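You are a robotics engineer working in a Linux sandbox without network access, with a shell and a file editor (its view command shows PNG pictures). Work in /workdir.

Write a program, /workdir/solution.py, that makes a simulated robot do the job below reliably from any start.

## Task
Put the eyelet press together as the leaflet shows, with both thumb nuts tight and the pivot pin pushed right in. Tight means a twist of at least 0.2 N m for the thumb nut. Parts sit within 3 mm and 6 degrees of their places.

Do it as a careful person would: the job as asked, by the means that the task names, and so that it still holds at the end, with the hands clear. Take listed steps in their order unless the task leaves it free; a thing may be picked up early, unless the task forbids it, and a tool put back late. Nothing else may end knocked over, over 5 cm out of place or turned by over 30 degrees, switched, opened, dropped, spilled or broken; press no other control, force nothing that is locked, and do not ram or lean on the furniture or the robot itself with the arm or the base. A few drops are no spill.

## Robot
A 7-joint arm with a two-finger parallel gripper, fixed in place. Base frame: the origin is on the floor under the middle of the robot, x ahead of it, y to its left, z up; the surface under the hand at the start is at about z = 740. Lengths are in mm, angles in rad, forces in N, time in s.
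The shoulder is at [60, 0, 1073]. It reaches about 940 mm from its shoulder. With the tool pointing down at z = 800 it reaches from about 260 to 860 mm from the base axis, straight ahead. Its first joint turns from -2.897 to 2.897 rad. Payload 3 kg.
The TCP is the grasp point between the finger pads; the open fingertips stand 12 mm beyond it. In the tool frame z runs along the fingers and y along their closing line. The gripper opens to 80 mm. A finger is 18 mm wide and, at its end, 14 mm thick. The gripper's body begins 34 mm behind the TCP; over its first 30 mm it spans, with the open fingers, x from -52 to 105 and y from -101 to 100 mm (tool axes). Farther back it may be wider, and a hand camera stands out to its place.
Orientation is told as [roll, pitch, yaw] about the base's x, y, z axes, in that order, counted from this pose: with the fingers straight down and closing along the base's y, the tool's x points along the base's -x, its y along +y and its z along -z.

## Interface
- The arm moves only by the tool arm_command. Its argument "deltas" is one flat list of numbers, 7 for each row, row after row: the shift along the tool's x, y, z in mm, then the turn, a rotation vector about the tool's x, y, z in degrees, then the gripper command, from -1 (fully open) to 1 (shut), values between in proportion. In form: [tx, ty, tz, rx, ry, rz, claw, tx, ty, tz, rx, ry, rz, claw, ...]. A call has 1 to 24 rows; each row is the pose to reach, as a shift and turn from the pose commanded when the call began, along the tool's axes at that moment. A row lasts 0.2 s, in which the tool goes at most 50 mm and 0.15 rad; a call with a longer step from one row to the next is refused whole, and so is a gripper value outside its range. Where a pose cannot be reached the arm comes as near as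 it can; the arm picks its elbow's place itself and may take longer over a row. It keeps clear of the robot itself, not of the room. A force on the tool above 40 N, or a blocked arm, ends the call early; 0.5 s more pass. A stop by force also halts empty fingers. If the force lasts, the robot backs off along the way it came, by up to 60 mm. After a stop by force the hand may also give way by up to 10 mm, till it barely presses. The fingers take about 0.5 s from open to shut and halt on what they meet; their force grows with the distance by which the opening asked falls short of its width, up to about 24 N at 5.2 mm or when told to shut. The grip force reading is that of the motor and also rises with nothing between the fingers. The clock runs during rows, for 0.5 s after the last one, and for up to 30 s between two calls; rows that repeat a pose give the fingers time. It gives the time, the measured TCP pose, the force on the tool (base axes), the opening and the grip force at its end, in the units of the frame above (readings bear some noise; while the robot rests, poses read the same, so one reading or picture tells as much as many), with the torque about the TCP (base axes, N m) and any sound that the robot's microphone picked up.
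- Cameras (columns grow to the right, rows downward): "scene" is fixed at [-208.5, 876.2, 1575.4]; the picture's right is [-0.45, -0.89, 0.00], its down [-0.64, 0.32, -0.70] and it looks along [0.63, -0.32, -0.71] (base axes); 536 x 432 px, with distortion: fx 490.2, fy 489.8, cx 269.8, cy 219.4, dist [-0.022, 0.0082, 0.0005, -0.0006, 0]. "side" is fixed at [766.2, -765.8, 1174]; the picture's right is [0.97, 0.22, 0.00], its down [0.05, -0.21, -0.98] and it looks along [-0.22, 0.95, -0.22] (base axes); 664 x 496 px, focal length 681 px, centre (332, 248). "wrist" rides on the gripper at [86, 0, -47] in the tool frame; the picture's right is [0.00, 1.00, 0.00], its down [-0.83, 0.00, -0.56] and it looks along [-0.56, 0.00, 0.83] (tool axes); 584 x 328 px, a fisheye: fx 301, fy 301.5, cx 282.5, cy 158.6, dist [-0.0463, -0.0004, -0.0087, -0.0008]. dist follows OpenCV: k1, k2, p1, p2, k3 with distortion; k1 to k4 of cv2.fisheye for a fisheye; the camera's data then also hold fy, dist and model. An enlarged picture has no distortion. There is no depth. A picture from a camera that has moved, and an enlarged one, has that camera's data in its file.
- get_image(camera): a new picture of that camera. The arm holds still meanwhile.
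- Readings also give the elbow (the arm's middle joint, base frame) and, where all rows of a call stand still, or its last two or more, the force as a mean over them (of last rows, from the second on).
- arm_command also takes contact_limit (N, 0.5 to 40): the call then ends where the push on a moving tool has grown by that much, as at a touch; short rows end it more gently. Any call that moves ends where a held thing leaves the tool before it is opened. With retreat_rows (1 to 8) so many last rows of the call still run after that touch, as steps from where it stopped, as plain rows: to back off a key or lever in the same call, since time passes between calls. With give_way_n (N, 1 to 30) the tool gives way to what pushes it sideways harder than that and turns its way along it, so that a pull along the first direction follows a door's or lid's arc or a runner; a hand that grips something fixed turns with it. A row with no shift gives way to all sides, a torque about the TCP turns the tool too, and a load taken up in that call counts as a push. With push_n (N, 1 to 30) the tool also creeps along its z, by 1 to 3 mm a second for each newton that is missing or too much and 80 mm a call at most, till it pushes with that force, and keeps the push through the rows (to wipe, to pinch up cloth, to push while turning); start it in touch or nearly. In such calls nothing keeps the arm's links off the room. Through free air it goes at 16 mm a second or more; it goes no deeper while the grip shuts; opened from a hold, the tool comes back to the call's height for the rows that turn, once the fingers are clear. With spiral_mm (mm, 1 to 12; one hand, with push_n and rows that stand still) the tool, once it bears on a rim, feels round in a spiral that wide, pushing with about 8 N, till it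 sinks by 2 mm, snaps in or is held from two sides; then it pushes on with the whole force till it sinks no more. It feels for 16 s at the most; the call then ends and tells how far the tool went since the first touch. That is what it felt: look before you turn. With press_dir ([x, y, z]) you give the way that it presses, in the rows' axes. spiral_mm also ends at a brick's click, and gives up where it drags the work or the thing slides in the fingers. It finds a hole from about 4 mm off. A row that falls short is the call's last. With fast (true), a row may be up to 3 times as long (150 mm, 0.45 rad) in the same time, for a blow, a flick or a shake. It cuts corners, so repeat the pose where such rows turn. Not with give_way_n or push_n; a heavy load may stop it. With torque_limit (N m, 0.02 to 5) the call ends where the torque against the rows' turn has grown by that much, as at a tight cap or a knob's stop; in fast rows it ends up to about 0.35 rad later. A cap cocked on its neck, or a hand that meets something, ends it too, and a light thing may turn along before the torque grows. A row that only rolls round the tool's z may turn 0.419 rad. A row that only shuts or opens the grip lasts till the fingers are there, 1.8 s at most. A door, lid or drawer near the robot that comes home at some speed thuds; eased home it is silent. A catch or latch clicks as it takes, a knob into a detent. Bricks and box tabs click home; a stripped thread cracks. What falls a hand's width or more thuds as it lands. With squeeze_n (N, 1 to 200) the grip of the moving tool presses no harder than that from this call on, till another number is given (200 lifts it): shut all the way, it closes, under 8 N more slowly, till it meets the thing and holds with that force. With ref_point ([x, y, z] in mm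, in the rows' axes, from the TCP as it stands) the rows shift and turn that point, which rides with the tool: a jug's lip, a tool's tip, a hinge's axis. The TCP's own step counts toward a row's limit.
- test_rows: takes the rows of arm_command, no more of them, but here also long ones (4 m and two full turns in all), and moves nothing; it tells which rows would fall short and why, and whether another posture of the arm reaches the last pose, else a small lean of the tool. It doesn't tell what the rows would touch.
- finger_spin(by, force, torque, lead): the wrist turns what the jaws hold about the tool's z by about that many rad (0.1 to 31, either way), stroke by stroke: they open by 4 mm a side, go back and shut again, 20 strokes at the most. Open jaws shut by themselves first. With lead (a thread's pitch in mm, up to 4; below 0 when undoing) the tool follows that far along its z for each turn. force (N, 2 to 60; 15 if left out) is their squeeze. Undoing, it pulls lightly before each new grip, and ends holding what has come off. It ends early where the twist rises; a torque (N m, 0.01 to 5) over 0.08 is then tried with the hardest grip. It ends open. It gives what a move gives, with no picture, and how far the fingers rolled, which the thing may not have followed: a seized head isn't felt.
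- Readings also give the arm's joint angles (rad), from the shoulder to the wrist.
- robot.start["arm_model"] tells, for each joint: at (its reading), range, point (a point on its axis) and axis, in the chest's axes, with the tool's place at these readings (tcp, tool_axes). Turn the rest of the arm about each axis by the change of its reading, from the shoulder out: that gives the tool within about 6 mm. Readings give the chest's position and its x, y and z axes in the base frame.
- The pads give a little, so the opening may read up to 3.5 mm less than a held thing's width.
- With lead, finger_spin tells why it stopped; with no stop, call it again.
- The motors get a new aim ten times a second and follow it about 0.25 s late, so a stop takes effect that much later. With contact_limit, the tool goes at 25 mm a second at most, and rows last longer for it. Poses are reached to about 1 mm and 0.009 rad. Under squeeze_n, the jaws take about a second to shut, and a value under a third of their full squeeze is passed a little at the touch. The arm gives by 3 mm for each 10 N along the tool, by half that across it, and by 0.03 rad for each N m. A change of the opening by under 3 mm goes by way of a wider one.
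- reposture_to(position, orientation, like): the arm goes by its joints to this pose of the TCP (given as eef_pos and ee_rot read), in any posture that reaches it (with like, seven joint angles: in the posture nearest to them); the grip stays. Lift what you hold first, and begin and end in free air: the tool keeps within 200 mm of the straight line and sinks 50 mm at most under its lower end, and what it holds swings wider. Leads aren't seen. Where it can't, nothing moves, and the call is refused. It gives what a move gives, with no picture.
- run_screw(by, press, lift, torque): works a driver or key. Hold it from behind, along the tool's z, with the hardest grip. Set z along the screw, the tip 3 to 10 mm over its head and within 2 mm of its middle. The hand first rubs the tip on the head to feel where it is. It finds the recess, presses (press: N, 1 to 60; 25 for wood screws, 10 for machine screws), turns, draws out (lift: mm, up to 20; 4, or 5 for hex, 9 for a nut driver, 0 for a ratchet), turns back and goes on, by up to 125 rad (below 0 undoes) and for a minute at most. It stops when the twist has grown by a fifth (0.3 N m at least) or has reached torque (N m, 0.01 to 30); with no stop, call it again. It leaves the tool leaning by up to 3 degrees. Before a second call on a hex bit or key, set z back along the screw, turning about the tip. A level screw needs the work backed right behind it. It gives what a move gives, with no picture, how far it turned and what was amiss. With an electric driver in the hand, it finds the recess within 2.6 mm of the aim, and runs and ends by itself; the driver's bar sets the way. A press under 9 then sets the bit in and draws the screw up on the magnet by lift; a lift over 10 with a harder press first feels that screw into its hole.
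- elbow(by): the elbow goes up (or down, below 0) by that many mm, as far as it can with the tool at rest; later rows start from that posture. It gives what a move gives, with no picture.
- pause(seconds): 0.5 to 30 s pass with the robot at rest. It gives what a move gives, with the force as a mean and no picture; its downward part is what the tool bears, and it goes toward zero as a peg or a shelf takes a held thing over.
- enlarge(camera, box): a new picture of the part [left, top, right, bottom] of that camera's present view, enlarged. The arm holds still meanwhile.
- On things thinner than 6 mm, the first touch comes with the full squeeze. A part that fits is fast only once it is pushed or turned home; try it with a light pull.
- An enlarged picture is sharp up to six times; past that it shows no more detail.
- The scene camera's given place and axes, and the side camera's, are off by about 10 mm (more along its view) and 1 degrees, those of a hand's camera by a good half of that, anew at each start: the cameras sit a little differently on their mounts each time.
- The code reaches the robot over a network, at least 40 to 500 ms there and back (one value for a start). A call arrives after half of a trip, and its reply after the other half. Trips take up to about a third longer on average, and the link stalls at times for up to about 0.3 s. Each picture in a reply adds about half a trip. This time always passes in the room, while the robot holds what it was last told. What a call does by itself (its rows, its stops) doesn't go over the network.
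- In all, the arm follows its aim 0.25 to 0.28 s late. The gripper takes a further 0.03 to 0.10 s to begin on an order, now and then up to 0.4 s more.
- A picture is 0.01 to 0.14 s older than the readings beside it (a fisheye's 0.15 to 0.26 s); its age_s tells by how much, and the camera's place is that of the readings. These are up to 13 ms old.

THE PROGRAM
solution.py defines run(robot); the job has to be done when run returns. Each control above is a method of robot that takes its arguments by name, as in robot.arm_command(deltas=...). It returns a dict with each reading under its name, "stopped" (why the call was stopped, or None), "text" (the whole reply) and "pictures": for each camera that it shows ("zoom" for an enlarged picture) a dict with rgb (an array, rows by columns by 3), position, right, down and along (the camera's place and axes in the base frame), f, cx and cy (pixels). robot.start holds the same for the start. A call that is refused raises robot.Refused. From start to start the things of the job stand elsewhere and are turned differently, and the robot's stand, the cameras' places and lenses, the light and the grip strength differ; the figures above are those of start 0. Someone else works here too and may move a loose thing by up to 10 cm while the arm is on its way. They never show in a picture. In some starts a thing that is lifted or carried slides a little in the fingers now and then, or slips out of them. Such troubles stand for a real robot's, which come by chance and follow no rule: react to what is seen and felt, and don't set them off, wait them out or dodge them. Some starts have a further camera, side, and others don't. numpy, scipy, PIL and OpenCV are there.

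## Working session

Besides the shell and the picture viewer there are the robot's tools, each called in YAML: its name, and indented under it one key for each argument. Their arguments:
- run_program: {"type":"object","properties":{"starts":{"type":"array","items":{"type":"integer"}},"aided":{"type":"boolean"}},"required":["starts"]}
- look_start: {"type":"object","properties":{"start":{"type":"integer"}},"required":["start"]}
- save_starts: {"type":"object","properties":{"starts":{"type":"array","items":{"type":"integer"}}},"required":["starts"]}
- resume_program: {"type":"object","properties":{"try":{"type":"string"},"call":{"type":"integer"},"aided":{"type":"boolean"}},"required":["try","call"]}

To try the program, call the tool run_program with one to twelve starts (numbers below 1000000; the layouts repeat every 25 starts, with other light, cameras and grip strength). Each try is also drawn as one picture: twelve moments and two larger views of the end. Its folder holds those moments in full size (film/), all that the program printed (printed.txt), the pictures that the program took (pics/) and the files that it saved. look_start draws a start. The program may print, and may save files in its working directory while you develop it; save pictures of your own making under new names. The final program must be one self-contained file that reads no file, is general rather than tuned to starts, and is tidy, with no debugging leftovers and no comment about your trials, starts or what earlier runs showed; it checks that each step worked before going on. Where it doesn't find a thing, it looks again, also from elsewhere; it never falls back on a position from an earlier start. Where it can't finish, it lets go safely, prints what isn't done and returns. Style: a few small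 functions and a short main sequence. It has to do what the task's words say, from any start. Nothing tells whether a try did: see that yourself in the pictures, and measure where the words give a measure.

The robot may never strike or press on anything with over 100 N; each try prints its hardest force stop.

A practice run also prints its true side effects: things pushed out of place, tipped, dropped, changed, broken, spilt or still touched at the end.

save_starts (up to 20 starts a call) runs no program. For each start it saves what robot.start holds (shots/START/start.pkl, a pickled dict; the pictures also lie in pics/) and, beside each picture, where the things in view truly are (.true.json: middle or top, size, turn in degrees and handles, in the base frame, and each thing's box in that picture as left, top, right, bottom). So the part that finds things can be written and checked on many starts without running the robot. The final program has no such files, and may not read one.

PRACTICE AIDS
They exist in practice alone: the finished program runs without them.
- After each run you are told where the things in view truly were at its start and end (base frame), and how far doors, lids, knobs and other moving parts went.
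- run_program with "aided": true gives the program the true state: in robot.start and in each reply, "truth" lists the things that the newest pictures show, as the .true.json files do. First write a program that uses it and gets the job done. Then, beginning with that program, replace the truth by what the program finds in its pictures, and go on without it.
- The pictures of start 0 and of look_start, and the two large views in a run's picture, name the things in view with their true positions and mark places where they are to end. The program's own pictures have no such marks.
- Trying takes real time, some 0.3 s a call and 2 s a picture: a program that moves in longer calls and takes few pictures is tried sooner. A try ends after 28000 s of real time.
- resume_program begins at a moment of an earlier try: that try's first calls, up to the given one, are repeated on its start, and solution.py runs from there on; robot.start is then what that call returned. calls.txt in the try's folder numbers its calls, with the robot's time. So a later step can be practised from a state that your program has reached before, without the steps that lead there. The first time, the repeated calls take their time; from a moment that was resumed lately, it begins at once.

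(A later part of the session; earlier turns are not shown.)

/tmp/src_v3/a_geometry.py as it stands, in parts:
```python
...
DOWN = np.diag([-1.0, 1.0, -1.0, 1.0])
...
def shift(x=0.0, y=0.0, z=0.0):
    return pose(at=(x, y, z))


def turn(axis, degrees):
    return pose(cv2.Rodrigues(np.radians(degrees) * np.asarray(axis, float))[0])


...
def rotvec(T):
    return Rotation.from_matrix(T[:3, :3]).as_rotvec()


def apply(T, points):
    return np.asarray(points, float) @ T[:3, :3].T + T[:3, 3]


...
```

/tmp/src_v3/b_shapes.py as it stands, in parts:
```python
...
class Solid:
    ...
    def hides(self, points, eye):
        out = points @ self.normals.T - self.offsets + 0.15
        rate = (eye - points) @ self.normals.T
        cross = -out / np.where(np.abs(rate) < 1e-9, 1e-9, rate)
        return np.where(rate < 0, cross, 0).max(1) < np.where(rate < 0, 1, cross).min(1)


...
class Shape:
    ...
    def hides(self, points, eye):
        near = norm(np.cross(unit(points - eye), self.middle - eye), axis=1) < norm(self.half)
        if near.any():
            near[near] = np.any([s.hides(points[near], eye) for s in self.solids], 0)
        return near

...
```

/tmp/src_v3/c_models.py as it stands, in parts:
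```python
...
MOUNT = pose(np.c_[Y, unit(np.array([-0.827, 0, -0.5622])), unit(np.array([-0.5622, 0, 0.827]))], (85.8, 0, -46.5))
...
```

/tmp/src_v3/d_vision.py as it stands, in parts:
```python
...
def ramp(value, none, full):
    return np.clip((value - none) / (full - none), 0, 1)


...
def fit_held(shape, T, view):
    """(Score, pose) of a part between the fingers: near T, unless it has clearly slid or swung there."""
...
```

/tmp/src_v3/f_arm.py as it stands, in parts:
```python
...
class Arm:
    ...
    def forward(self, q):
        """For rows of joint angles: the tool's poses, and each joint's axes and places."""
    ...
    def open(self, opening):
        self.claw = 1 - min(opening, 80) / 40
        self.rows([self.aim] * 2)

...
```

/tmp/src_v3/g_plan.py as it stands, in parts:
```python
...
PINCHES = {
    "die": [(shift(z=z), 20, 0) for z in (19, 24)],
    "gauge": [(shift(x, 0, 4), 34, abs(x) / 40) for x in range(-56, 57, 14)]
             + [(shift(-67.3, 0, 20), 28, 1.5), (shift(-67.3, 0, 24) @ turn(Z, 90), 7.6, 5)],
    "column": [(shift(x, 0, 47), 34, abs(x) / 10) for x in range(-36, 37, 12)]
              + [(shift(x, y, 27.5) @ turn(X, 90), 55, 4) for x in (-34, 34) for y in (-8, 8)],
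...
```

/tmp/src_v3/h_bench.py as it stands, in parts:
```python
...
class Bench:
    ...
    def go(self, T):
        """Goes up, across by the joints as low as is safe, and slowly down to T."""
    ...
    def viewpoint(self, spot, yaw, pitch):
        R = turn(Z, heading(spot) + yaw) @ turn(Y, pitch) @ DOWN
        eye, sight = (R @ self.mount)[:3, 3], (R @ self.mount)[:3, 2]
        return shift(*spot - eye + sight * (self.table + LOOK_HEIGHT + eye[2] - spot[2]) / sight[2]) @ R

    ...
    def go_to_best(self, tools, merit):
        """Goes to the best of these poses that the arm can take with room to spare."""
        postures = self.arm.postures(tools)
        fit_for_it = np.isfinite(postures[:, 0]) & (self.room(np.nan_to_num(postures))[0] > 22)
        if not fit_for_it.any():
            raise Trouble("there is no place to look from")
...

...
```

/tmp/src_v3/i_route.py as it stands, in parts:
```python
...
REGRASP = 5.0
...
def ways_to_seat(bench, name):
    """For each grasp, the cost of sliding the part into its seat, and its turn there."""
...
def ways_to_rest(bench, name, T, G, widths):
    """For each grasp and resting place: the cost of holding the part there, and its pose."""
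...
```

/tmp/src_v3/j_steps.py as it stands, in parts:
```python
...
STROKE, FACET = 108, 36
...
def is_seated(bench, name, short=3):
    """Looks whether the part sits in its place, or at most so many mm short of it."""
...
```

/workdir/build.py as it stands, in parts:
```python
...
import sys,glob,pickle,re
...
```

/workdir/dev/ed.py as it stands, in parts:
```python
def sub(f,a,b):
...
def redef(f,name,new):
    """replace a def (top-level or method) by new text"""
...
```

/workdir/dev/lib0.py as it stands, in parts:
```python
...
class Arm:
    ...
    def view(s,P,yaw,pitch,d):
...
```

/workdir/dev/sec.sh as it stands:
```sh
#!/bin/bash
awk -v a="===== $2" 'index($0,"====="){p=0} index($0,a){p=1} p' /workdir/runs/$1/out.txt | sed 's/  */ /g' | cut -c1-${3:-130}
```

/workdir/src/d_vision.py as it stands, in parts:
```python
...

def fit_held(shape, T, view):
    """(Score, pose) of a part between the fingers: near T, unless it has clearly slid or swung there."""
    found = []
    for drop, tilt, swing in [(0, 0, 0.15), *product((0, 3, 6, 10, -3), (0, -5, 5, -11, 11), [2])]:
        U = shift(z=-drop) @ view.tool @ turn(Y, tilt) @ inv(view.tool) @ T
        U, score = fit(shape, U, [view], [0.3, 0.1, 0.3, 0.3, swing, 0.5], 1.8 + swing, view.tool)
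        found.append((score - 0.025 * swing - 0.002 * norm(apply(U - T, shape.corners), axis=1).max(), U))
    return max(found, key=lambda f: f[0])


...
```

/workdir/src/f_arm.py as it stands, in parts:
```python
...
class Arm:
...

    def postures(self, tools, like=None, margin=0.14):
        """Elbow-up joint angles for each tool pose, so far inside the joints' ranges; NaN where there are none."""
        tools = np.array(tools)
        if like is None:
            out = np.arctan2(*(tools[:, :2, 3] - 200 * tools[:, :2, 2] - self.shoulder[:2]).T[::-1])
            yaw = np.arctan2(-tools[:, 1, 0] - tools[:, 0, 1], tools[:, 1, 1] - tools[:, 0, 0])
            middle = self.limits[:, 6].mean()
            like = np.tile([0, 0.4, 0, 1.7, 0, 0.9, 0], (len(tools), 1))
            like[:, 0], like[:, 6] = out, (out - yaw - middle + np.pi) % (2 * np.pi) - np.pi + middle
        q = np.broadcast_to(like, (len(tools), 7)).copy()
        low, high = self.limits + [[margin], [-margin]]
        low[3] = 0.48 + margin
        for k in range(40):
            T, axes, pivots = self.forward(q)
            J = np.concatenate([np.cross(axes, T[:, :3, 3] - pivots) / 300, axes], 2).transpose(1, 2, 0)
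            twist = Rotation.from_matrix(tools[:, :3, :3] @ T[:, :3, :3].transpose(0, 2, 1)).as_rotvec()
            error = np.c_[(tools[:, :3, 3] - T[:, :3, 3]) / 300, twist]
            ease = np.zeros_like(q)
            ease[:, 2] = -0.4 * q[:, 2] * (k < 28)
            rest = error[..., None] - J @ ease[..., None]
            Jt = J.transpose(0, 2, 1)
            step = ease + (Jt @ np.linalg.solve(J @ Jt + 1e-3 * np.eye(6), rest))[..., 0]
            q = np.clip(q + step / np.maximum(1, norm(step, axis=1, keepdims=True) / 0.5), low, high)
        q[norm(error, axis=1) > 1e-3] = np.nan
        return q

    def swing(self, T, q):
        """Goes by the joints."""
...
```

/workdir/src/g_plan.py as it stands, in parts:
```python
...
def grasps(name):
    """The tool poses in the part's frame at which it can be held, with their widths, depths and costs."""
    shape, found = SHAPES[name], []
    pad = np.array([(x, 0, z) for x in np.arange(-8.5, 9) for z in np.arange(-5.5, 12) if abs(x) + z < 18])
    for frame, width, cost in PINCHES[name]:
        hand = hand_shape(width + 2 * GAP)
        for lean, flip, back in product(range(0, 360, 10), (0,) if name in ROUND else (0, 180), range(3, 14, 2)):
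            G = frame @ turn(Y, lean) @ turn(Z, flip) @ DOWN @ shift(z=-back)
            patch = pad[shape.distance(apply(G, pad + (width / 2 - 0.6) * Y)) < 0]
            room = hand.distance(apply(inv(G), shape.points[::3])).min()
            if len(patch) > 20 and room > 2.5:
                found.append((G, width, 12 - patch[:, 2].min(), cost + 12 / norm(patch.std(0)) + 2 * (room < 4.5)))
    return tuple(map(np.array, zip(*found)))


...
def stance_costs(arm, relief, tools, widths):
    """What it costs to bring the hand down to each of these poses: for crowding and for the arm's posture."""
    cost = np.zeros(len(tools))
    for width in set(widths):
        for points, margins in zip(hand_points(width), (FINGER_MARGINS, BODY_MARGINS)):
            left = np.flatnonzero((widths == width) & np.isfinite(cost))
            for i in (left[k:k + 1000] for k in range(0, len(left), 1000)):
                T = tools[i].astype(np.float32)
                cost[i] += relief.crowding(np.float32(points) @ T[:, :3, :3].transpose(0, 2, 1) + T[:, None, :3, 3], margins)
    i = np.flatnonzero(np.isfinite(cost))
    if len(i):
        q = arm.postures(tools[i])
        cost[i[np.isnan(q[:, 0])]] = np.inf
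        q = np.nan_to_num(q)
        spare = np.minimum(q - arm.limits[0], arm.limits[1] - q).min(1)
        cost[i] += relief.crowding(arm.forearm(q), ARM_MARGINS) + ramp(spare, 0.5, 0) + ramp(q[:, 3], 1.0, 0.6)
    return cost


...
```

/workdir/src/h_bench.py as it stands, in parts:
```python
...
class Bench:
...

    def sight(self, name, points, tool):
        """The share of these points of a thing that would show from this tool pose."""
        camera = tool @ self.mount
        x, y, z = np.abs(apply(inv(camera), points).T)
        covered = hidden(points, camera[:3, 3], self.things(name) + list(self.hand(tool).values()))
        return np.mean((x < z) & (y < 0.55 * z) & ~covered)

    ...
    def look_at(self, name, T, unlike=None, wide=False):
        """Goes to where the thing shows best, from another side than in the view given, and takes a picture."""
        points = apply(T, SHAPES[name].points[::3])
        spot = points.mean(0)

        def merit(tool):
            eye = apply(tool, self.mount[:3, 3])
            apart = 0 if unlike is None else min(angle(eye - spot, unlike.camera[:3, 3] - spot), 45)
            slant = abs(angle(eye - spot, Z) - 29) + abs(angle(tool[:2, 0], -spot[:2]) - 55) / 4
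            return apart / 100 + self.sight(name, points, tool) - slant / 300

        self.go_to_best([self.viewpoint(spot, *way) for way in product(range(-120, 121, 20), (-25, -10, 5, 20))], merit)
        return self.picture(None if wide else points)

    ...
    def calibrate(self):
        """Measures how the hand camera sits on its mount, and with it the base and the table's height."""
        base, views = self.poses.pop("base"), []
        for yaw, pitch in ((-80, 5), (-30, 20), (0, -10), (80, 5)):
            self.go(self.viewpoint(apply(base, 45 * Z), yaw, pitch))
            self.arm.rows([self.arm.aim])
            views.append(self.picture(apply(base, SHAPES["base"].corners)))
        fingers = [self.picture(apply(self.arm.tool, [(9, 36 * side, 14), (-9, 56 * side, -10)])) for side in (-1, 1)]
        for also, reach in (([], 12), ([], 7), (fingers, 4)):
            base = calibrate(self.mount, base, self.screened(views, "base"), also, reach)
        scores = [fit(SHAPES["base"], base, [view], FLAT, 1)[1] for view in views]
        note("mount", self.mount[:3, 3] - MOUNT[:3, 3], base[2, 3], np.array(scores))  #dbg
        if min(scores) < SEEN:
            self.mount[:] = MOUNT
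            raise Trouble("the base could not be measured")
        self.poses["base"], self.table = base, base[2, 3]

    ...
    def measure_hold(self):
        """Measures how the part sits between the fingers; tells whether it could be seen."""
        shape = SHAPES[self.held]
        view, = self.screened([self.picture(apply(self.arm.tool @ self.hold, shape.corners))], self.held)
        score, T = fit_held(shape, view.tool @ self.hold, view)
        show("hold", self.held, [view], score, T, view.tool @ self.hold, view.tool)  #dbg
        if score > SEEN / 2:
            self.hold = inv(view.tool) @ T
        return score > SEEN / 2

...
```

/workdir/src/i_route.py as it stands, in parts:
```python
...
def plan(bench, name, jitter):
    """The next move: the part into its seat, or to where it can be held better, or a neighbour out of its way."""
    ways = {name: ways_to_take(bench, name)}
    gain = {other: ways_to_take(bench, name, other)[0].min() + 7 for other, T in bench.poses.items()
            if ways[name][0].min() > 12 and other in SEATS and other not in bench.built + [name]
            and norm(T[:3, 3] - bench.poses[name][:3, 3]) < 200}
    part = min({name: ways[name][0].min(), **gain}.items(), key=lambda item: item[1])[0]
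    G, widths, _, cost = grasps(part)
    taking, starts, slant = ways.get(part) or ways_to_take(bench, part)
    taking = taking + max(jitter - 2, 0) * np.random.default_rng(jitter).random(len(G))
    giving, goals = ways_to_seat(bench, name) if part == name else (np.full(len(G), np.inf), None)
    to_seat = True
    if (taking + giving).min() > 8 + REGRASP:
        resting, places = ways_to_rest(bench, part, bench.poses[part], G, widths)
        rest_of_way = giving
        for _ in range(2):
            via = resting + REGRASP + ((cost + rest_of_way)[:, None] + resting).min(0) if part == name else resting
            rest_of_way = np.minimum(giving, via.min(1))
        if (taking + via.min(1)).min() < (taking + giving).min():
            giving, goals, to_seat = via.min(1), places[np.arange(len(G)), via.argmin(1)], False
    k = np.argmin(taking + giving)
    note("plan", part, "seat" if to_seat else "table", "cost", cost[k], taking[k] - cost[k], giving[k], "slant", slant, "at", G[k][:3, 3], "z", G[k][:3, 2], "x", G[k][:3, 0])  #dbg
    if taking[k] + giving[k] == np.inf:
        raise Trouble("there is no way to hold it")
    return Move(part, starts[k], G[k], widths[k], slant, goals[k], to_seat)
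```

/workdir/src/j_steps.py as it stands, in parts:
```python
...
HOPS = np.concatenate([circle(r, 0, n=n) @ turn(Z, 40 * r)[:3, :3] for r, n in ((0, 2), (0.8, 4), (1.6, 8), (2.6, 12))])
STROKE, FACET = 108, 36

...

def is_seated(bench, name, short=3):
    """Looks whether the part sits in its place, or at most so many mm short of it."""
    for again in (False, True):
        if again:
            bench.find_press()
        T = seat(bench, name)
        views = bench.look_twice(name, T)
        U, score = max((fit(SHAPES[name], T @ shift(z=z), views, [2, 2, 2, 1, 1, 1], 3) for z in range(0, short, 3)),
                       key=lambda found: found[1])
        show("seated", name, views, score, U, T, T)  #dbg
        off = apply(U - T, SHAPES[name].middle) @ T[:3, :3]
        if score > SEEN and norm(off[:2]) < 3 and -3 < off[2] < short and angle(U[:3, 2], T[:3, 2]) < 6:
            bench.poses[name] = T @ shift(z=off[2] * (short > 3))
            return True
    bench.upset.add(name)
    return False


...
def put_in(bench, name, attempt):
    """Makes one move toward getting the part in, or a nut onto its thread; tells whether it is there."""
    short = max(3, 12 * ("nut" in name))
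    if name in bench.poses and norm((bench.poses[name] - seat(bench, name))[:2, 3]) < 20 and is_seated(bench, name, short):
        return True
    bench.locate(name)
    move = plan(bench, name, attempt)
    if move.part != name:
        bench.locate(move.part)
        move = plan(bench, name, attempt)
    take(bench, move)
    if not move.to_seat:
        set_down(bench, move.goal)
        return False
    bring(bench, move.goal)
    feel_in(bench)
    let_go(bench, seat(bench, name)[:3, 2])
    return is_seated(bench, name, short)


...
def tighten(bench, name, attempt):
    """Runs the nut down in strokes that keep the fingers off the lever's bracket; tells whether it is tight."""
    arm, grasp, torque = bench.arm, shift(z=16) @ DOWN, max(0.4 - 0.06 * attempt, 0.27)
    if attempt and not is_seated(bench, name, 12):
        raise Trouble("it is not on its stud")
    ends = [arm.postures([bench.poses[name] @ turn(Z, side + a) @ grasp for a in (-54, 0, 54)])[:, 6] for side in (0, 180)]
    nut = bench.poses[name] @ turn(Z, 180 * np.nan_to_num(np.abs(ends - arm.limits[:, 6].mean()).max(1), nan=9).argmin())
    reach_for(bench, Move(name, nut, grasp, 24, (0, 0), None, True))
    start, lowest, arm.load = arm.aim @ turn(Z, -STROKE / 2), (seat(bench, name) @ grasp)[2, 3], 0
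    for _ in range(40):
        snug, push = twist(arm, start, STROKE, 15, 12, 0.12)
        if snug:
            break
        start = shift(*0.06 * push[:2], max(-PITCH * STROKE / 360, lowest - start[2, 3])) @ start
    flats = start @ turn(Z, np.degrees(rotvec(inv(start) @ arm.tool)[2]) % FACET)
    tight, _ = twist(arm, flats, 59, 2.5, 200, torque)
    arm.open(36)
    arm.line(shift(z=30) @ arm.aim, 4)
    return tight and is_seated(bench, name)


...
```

```bash
cd /workdir && export OMP_NUM_THREADS=1; python - <<'E'
exec(open('dev/ed.py').read())
# grasps that blind the camera
sub('g_',"""    for frame, width, cost in PINCHES[name]:
        hand =""","""    field = apply(MOUNT, list(product(range(-300, 301, 30), range(-150, 151, 50), [300])))
    for frame, width, cost in PINCHES[name]:
        hand =""")
sub('g_',"""                found.append((G, width, 12 - patch[:, 2].min(), cost + 12 / norm(patch.std(0)) + 2 * (room < 4.5)))""",
"""                blind = ramp(shape.hides(apply(G, field), apply(G, MOUNT[:3, 3])).mean(), 0.33, 0.6)
                price = cost + 12 / norm(patch.std(0)) + 2 * (room < 4.5) + 12 * blind
                found.append((G, width, 12 - patch[:, 2].min(), price))""")
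# joint 7 wraps while the posture is still rough
redef('f_','postures','''
    def postures(self, tools, like=None, margin=0.14):
        """Elbow-up joint angles for each tool pose, so far inside the joints' ranges; NaN where there are none."""
        tools, middle = np.array(tools), self.limits[:, 6].mean()
        q = np.tile([0, 0.4, 0, 1.7, 0, 0.9, 0] if like is None else like, (len(tools), 1))
        if like is None:
            q[:, 0] = np.arctan2(*(tools[:, :2, 3] - 200 * tools[:, :2, 2] - self.shoulder[:2]).T[::-1])
            q[:, 6] = q[:, 0] - np.arctan2(-tools[:, 1, 0] - tools[:, 0, 1], tools[:, 1, 1] - tools[:, 0, 0])
        low, high = self.limits + [[margin], [-margin]]
        low[3] = 0.48 + margin
        for k in range(40):
            wrapped = (q[:, 6] - middle + np.pi) % (2 * np.pi) - np.pi + middle
            q = np.clip(q, low, high)
            if like is None and k < 10:
                q[:, 6] = wrapped
            T, axes, pivots = self.forward(q)
            J = np.concatenate([np.cross(axes, T[:, :3, 3] - pivots) / 300, axes], 2).transpose(1, 2, 0)
            twist = Rotation.from_matrix(tools[:, :3, :3] @ T[:, :3, :3].transpose(0, 2, 1)).as_rotvec()
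            error = np.c_[(tools[:, :3, 3] - T[:, :3, 3]) / 300, twist]
            ease = np.zeros_like(q)
            ease[:, 2] = -0.4 * q[:, 2] * (k < 28)
            rest = error[..., None] - J @ ease[..., None]
            Jt = J.transpose(0, 2, 1)
            step = ease + (Jt @ np.linalg.solve(J @ Jt + 1e-3 * np.eye(6), rest))[..., 0]
            q = q + step / np.maximum(1, norm(step, axis=1, keepdims=True) / 0.5)
        return np.where(norm(error, axis=1, keepdims=True) < 1e-3, np.clip(q, low, high), np.nan)
''')
sub('h_','''    def sight(self''','''    def viewpoints(self, spot):
        return [self.viewpoint(spot, *way) for way in product(range(-120, 121, 20), (-25, -10, 5, 20))]

    def sight(self''')
sub('h_',"self.go_to_best([self.viewpoint(spot, *way) for way in product(range(-120, 121, 20), (-25, -10, 5, 20))], merit)","self.go_to_best(self.viewpoints(spot), merit)")
sub('h_','''        for yaw, pitch in ((-80, 5), (-30, 20), (0, -10), (80, 5)):
            self.go(self.viewpoint(apply(base, 45 * Z), yaw, pitch))
''','''        for yaw, pitch in ((-80, 5), (-20, 20), (0, -10), (80, 5)):
            wish = self.viewpoint(apply(base, 45 * Z), yaw, pitch)
            self.go_to_best(self.viewpoints(apply(base, 45 * Z)), lambda tool: -norm(rotvec(inv(wish) @ tool)))
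''')
sub('d_','def fit_held(shape, T, view):','def fit_held(shape, T, view, doubt):')
sub('d_','score - 0.025 * swing','score - doubt * swing')
sub('h_','fit_held(shape, view.tool @ self.hold, view)','fit_held(shape, view.tool @ self.hold, view, 0.08 if self.held == "spring" else 0.025)')
sub('j_','def is_seated(bench, name, short=3):','def is_seated(bench, name, short=5):')
sub('j_','for z in range(0, short, 3))','for z in range(0, short - 2, 3))')
sub('j_','-3 < off[2] < short','-5 < off[2] < short')
sub('j_','(short > 3))','(short > 5))')
sub('j_','short = max(3, 12 * ("nut" in name))','short = 12 if "nut" in name else 5')
sub('j_','''    arm, grasp, torque = bench.arm, shift(z=16) @ DOWN, max(0.4 - 0.06 * attempt, 0.27)
''','''    arm, grasp = bench.arm, shift(z=16) @ DOWN
''')
sub('j_','''    flats = start @ turn(Z, np.degrees(rotvec(inv(start) @ arm.tool)[2]) % FACET)
    tight, _ = twist(arm, flats, 59, 2.5, 200, torque)
''','''    tight, _ = twist(arm, start, 70, 3, 200, 1.1 * TIGHT)
    twist(arm, start, 70, 3, 200, 2 * TIGHT)
''')
sub('j_','STROKE, FACET = 108, 36','STROKE, TIGHT = 108, 0.2')
sub('i_','''    giving, goals = ways_to_seat(bench, name) if part == name else (np.full(len(G), np.inf), None)
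    to_seat = True
    if (taking + giving).min() > 8 + REGRASP:
        resting, places = ways_to_rest(bench, part, bench.poses[part], G, widths)
        rest_of_way = giving
        for _ in range(2):
            via = resting + REGRASP + ((cost + rest_of_way)[:, None] + resting).min(0) if part == name else resting
            rest_of_way = np.minimum(giving, via.min(1))
''','''    seating, goals = ways_to_seat(bench, name) if part == name else (np.full(len(G), np.inf), None)
    giving, to_seat = seating + 3 * REGRASP * any(slant), True
    if (taking + giving).min() > 8 + REGRASP:
        resting, places = ways_to_rest(bench, part, bench.poses[part], G, widths)
        rest_of_way = seating
        for _ in range(2):
            via = resting + REGRASP + ((cost + rest_of_way)[:, None] + resting).min(0) if part == name else resting
            rest_of_way = np.minimum(seating, via.min(1))
''')
E
cat dev/t8.py; bash dev/sec.sh 017_start0 pin 150; bash dev/sec.sh 017_start1 column 150 | grep -v sink
```

```text
exec(open('/workdir/dev/data.py').read())
import types
FO=pickle.load(open('/workdir/dev/found.pkl','rb'))
if len(sys.argv)>2: note=lambda *a:print(*[round(float(x),1) if isinstance(x,float) else x for x in a])
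for s in eval(sys.argv[1]):
    st=pickle.load(open(f'/workdir/shots/{s}/start.pkl','rb'));b=Bench(types.SimpleNamespace(start=st));b.poses={n:levelled(n,T) for n,T in FO[s].items()};b.table=b.poses['base'][2,3];line='';t0=time.time()
    b.on_table += [p for name, T in b.poses.items() for p in apply(T, SHAPES[name].corners[::3])]
    line+=str([(int(norm(T[:2,3])),int(distance(b.things(),T[None,:3,3]+2*Z)[0])) for T in b.free_spots()])
    for n in SEATS:
        for k in range(4):
            try: m=plan(b,n,0)
            except Trouble: line+=f' {n.upper()}-NONE';break
            B=seat(b,n)@m.goal if m.to_seat else m.goal
            l=angle(slanted(m.start@m.grasp,*m.slant)[:3,2],-Z),angle((B@m.grasp)[:3,2],-Z)
            if max(l)>25 or not m.to_seat or any(m.slant) or k: line+=f" {m.part[:3]}{'' if m.to_seat else '>T'}{'S%d,%d'%m.slant if any(m.slant) else ''}({l[0]:.0f},{l[1]:.0f})"
            b.poses[m.part]=levelled(m.part,B)
            if m.to_seat: break
        b.poses[n]=seat(b,n);b.built.append(n)
    print(s,line,round(time.time()-t0),flush=True)
794 1600s ===== pin real 2153
798 1606s [99] locate pin score 0.49 moved [ 0.13 -0.34 0.8 ] [ 0.13 -0.14 0.27]
798 1606s plan pin seat cost 3.68 1.06 1.6 slant (0, 0) at [-10.34 0. 14.76] z [ 0.94 0. -0.34] x [-0.34 0. -0.94]
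798 1606s TROUBLE pin it is out of reach
802 1619s [100] locate pin score 0.53 moved [-0.35 0.77 -0.86] [-0.06 -0.05 0.28]
802 1619s plan pin seat cost 3.68 1.66 1.6 slant (0, 0) at [-10.34 0. 14.76] z [ 0.94 0. -0.34] x [-0.34 0. -0.94]
802 1619s TROUBLE pin it is out of reach
806 1631s [101] locate pin score 0.51 moved [ 0.22 -0.22 -0.2 ] [-0.02 -0. -0.06]
806 1631s plan pin seat cost 3.68 1.66 1.6 slant (0, 0) at [-10.34 0. 14.76] z [ 0.94 0. -0.34] x [-0.34 0. -0.94]
806 1631s TROUBLE pin it is out of reach
810 1643s [102] locate pin score 0.52 moved [-0.17 0.17 0.25] [ 0.08 -0.1 0.08]
810 1643s plan pin seat cost 4.33 1.45 1.86 slant (0, 0) at [-10.83 0. 15.91] z [ 0.98 0. -0.17] x [-0.17 0. -0.98]
814 1658s [103] last pin score 0.48 moved [ 0.26 -0.16 0.34] [-0.65 0.76 -0.32]
820 1669s down [-0.14 0.52 -0.34]
822 1673s lifted 16 15.0 24.1
826 1681s [104] press head score 0.36 moved [-0.5 0.09 -0. ] [ 0. 0. -0.03]
827 1681s [105] hold pin score 0.6 moved [-0.25 -0. -0.23] [0.03 0.08 0.06]
831 1694s [106] press head score 0.37 moved [ 0.35 -0.26 0. ] [ 0. -0. 0.13]
832 1694s [107] hold pin score 0.61 moved [-0.12 0.01 0.09] [-0. -0.31 0.02]
838 1702s sink [-0.6 -0.08 24.67] [0.21 0.3 0.64] 0.28
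839 1708s sink [-0.71 0.13 2.48] [ 0.78 -1.6 1.63] 0.31
840 1710s sink [-0.71 -0.16 0.22] [-0.65 1.69 6.01] 0.31
841 1712s sink [-0.75 -0.16 0.15] [ 1.7 -0.5 0.99] 0.32
850 1729s [108] seated pin score 0.56 moved [-0.58 -0.42 0.01] [ 1.17 -0.41 -0.01]
851 1730s end real 2292
116 284s ===== column real 438
120 291s [20] locate column score 0.52 moved [-1.26 -1.08 0.01] [0. 0. 0.23]
120 291s plan column seat cost 1.94 5.17 2.15 slant (20, 0) at [ 0. 0. 54.] z [ 0. 0. -1.] x [-1. 0. 0.]
123 308s [21] last column score 0.6 moved [ 0.47 0.85 -0.01] [ 0. -0. -0.11]
127 318s down [-0.53 0.34 -0.75]
129 322s lifted 34 35.4 20.3
133 331s [22] press base score 0.36 moved [-1.19 0.76 -0. ] [ 0.01 0. -0.16]
134 331s [23] hold column score 0.21 moved [-0.54 -0.08 3.81] [ 0.02 -0.5 0.61]
137 338s [24] hold column score 0.27 moved [ 0.02 0.01 -0.05] [-0.06 0.29 0.18]
147 352s [25] hold column score 0.28 moved [-0.28 -0.02 0.05] [-0.03 -0.47 -0.03]
166 380s [26] hold column score 0.31 moved [0.12 0.02 0.02] [-0.06 0.26 -0.06]
185 408s [27] hold column score 0.33 moved [0.03 0.1 0.1 ] [-0.16 0.12 -0.03]
205 438s [28] hold column score 0.37 moved [-0.04 0.07 0.2 ] [-0.14 -0.04 -0.25]
223 466s TROUBLE column it does not go in
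229 481s [29] hold column score 0.46 moved [-0.23 0.17 0.18] [-0.33 -0.24 -0.32]
233 488s set down [0.43 0.53 0.71]
241 502s [30] locate column score 0.56 moved [-2.12 -0.54 -0.5 ] [-0. 0. -0.04]
241 502s plan column seat cost 1.94 0.0 2.15 slant (0, 0) at [ 0. 0. 54.] z [ 0. 0. -1.] x [-1. 0. 0.]
244 512s [31] last column score 0.6 moved [ 0.34 0.79 -0.01] [-0. -0. 0.2]
251 525s down [ 1.54 1.09 -0.42]
253 529s lifted 34 33.8 20.6
257 535s [32] press base score 0.4 moved [-0.16 0.03 -0.01] [0.01 0. 0.02]
258 535s [33] hold column score 0.57 moved [-0.38 -0.23 -0.16] [ 0.47 0.12 -0.23]
261 543s [34] hold column score 0.57 moved [-0.03 -0.04 0.01] [0.09 0.01 0.08]
278 582s [35] seated column score 0.48 moved [-0.22 0.15 -2.91] [-0.11 0.14 0.38]
```

```bash
cd /workdir && export OMP_NUM_THREADS=1; (python dev/t8.py "range(0,13)" > /tmp/p1.txt 2>&1 &  python dev/t8.py "range(13,25)" > /tmp/p2.txt 2>&1; wait); cat /tmp/p1.txt /tmp/p2.txt
```

```text
0 [(545, 90), (515, 70)] lev>T(0,0) die(30,30) ram(26,60) pin(18,36) 48
1 [(545, 122), (545, 119)] col>TS20,0(20,0) col(0,0) ram>T(7,7) ram(23,60) 54
2 [(545, 93), (695, 70)] gau>T(1,0) gau(0,0) ram>T(7,7) ram(53,30) pin(22,48) 35
3 [(440, 119), (454, 104)] ram(35,50) pin(13,31) 21
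4 [(454, 93), (515, 83)] ram(6,80) pin(21,36) 27
5 [(560, 94), (680, 79)] ram>T(5,7) ram(53,30) pin(22,48) 32
6 [(500, 115), (500, 72)] ram>T(25,23) ram(53,30) pin(20,36) 28
7 [(515, 85), (560, 67)] ram(35,40) 20
8 [(695, 71), (560, 64)] gau>T(7,10) gau(0,0) ram>T(32,27) ram(43,40) pin(22,35) 34
9 [(485, 77), (650, 69)] ram>T(10,3) ram(53,30) pin(28,33) 31
10 [(485, 115), (530, 100)] ram(5,90) pin>T(1,0) pin(20,36) 29
11 [(440, 83), (575, 66)] ram(7,90) 21
12 [(440, 93), (485, 84)] ram(24,60) pin(23,36) 20
13 [(499, 119), (515, 101)] lev>T(10,10) spr>T(30,30) spr(10,10) ram>TS0,35(38,37) ram>T(3,3) ram(53,30) pin>T(8,10) pin(10,18) 90
14 [(545, 82), (515, 69)] gau>T(2,0) gau(0,0) ram(24,50) pin(26,33) 26
15 [(545, 100), (500, 81)] gau(30,30) ram(17,90) pin(30,33) 24
16 [(560, 136), (560, 127)] col(40,40) ram(18,80) 23
17 [(560, 143), (530, 122)] col>TS-10,0(31,30) col(0,0) ram(15,70) pin(12,31) 46
18 [(515, 124), (500, 121)] ram>T(10,7) ram(53,30) pin>T(6,10) pin(10,18) 35
19 [(560, 85), (454, 89)] gau(38,40) ram(23,60) pin(22,36) 20
20 [(575, 70), (560, 67)] col(40,40) ram>T(2,3) ram(53,30) lev(26,26) 34
21 [(560, 100), (635, 79)] gau>T(8,0) gau(0,0) ram(45,40) lev(26,26) pin(33,33) 27
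22 [(515, 114), (499, 84)] lev>T(10,10) ram>T(24,17) ram(33,50) pin(12,31) 45
23 [(470, 102), (454, 104)] gau(30,30) ram(51,30) pin(24,36) 19
24 [(440, 100), (455, 103)] ram(27,70) pin(40,42) 21
```

```bash
cd /workdir && python build.py dev
```

```text
1517 lines
```

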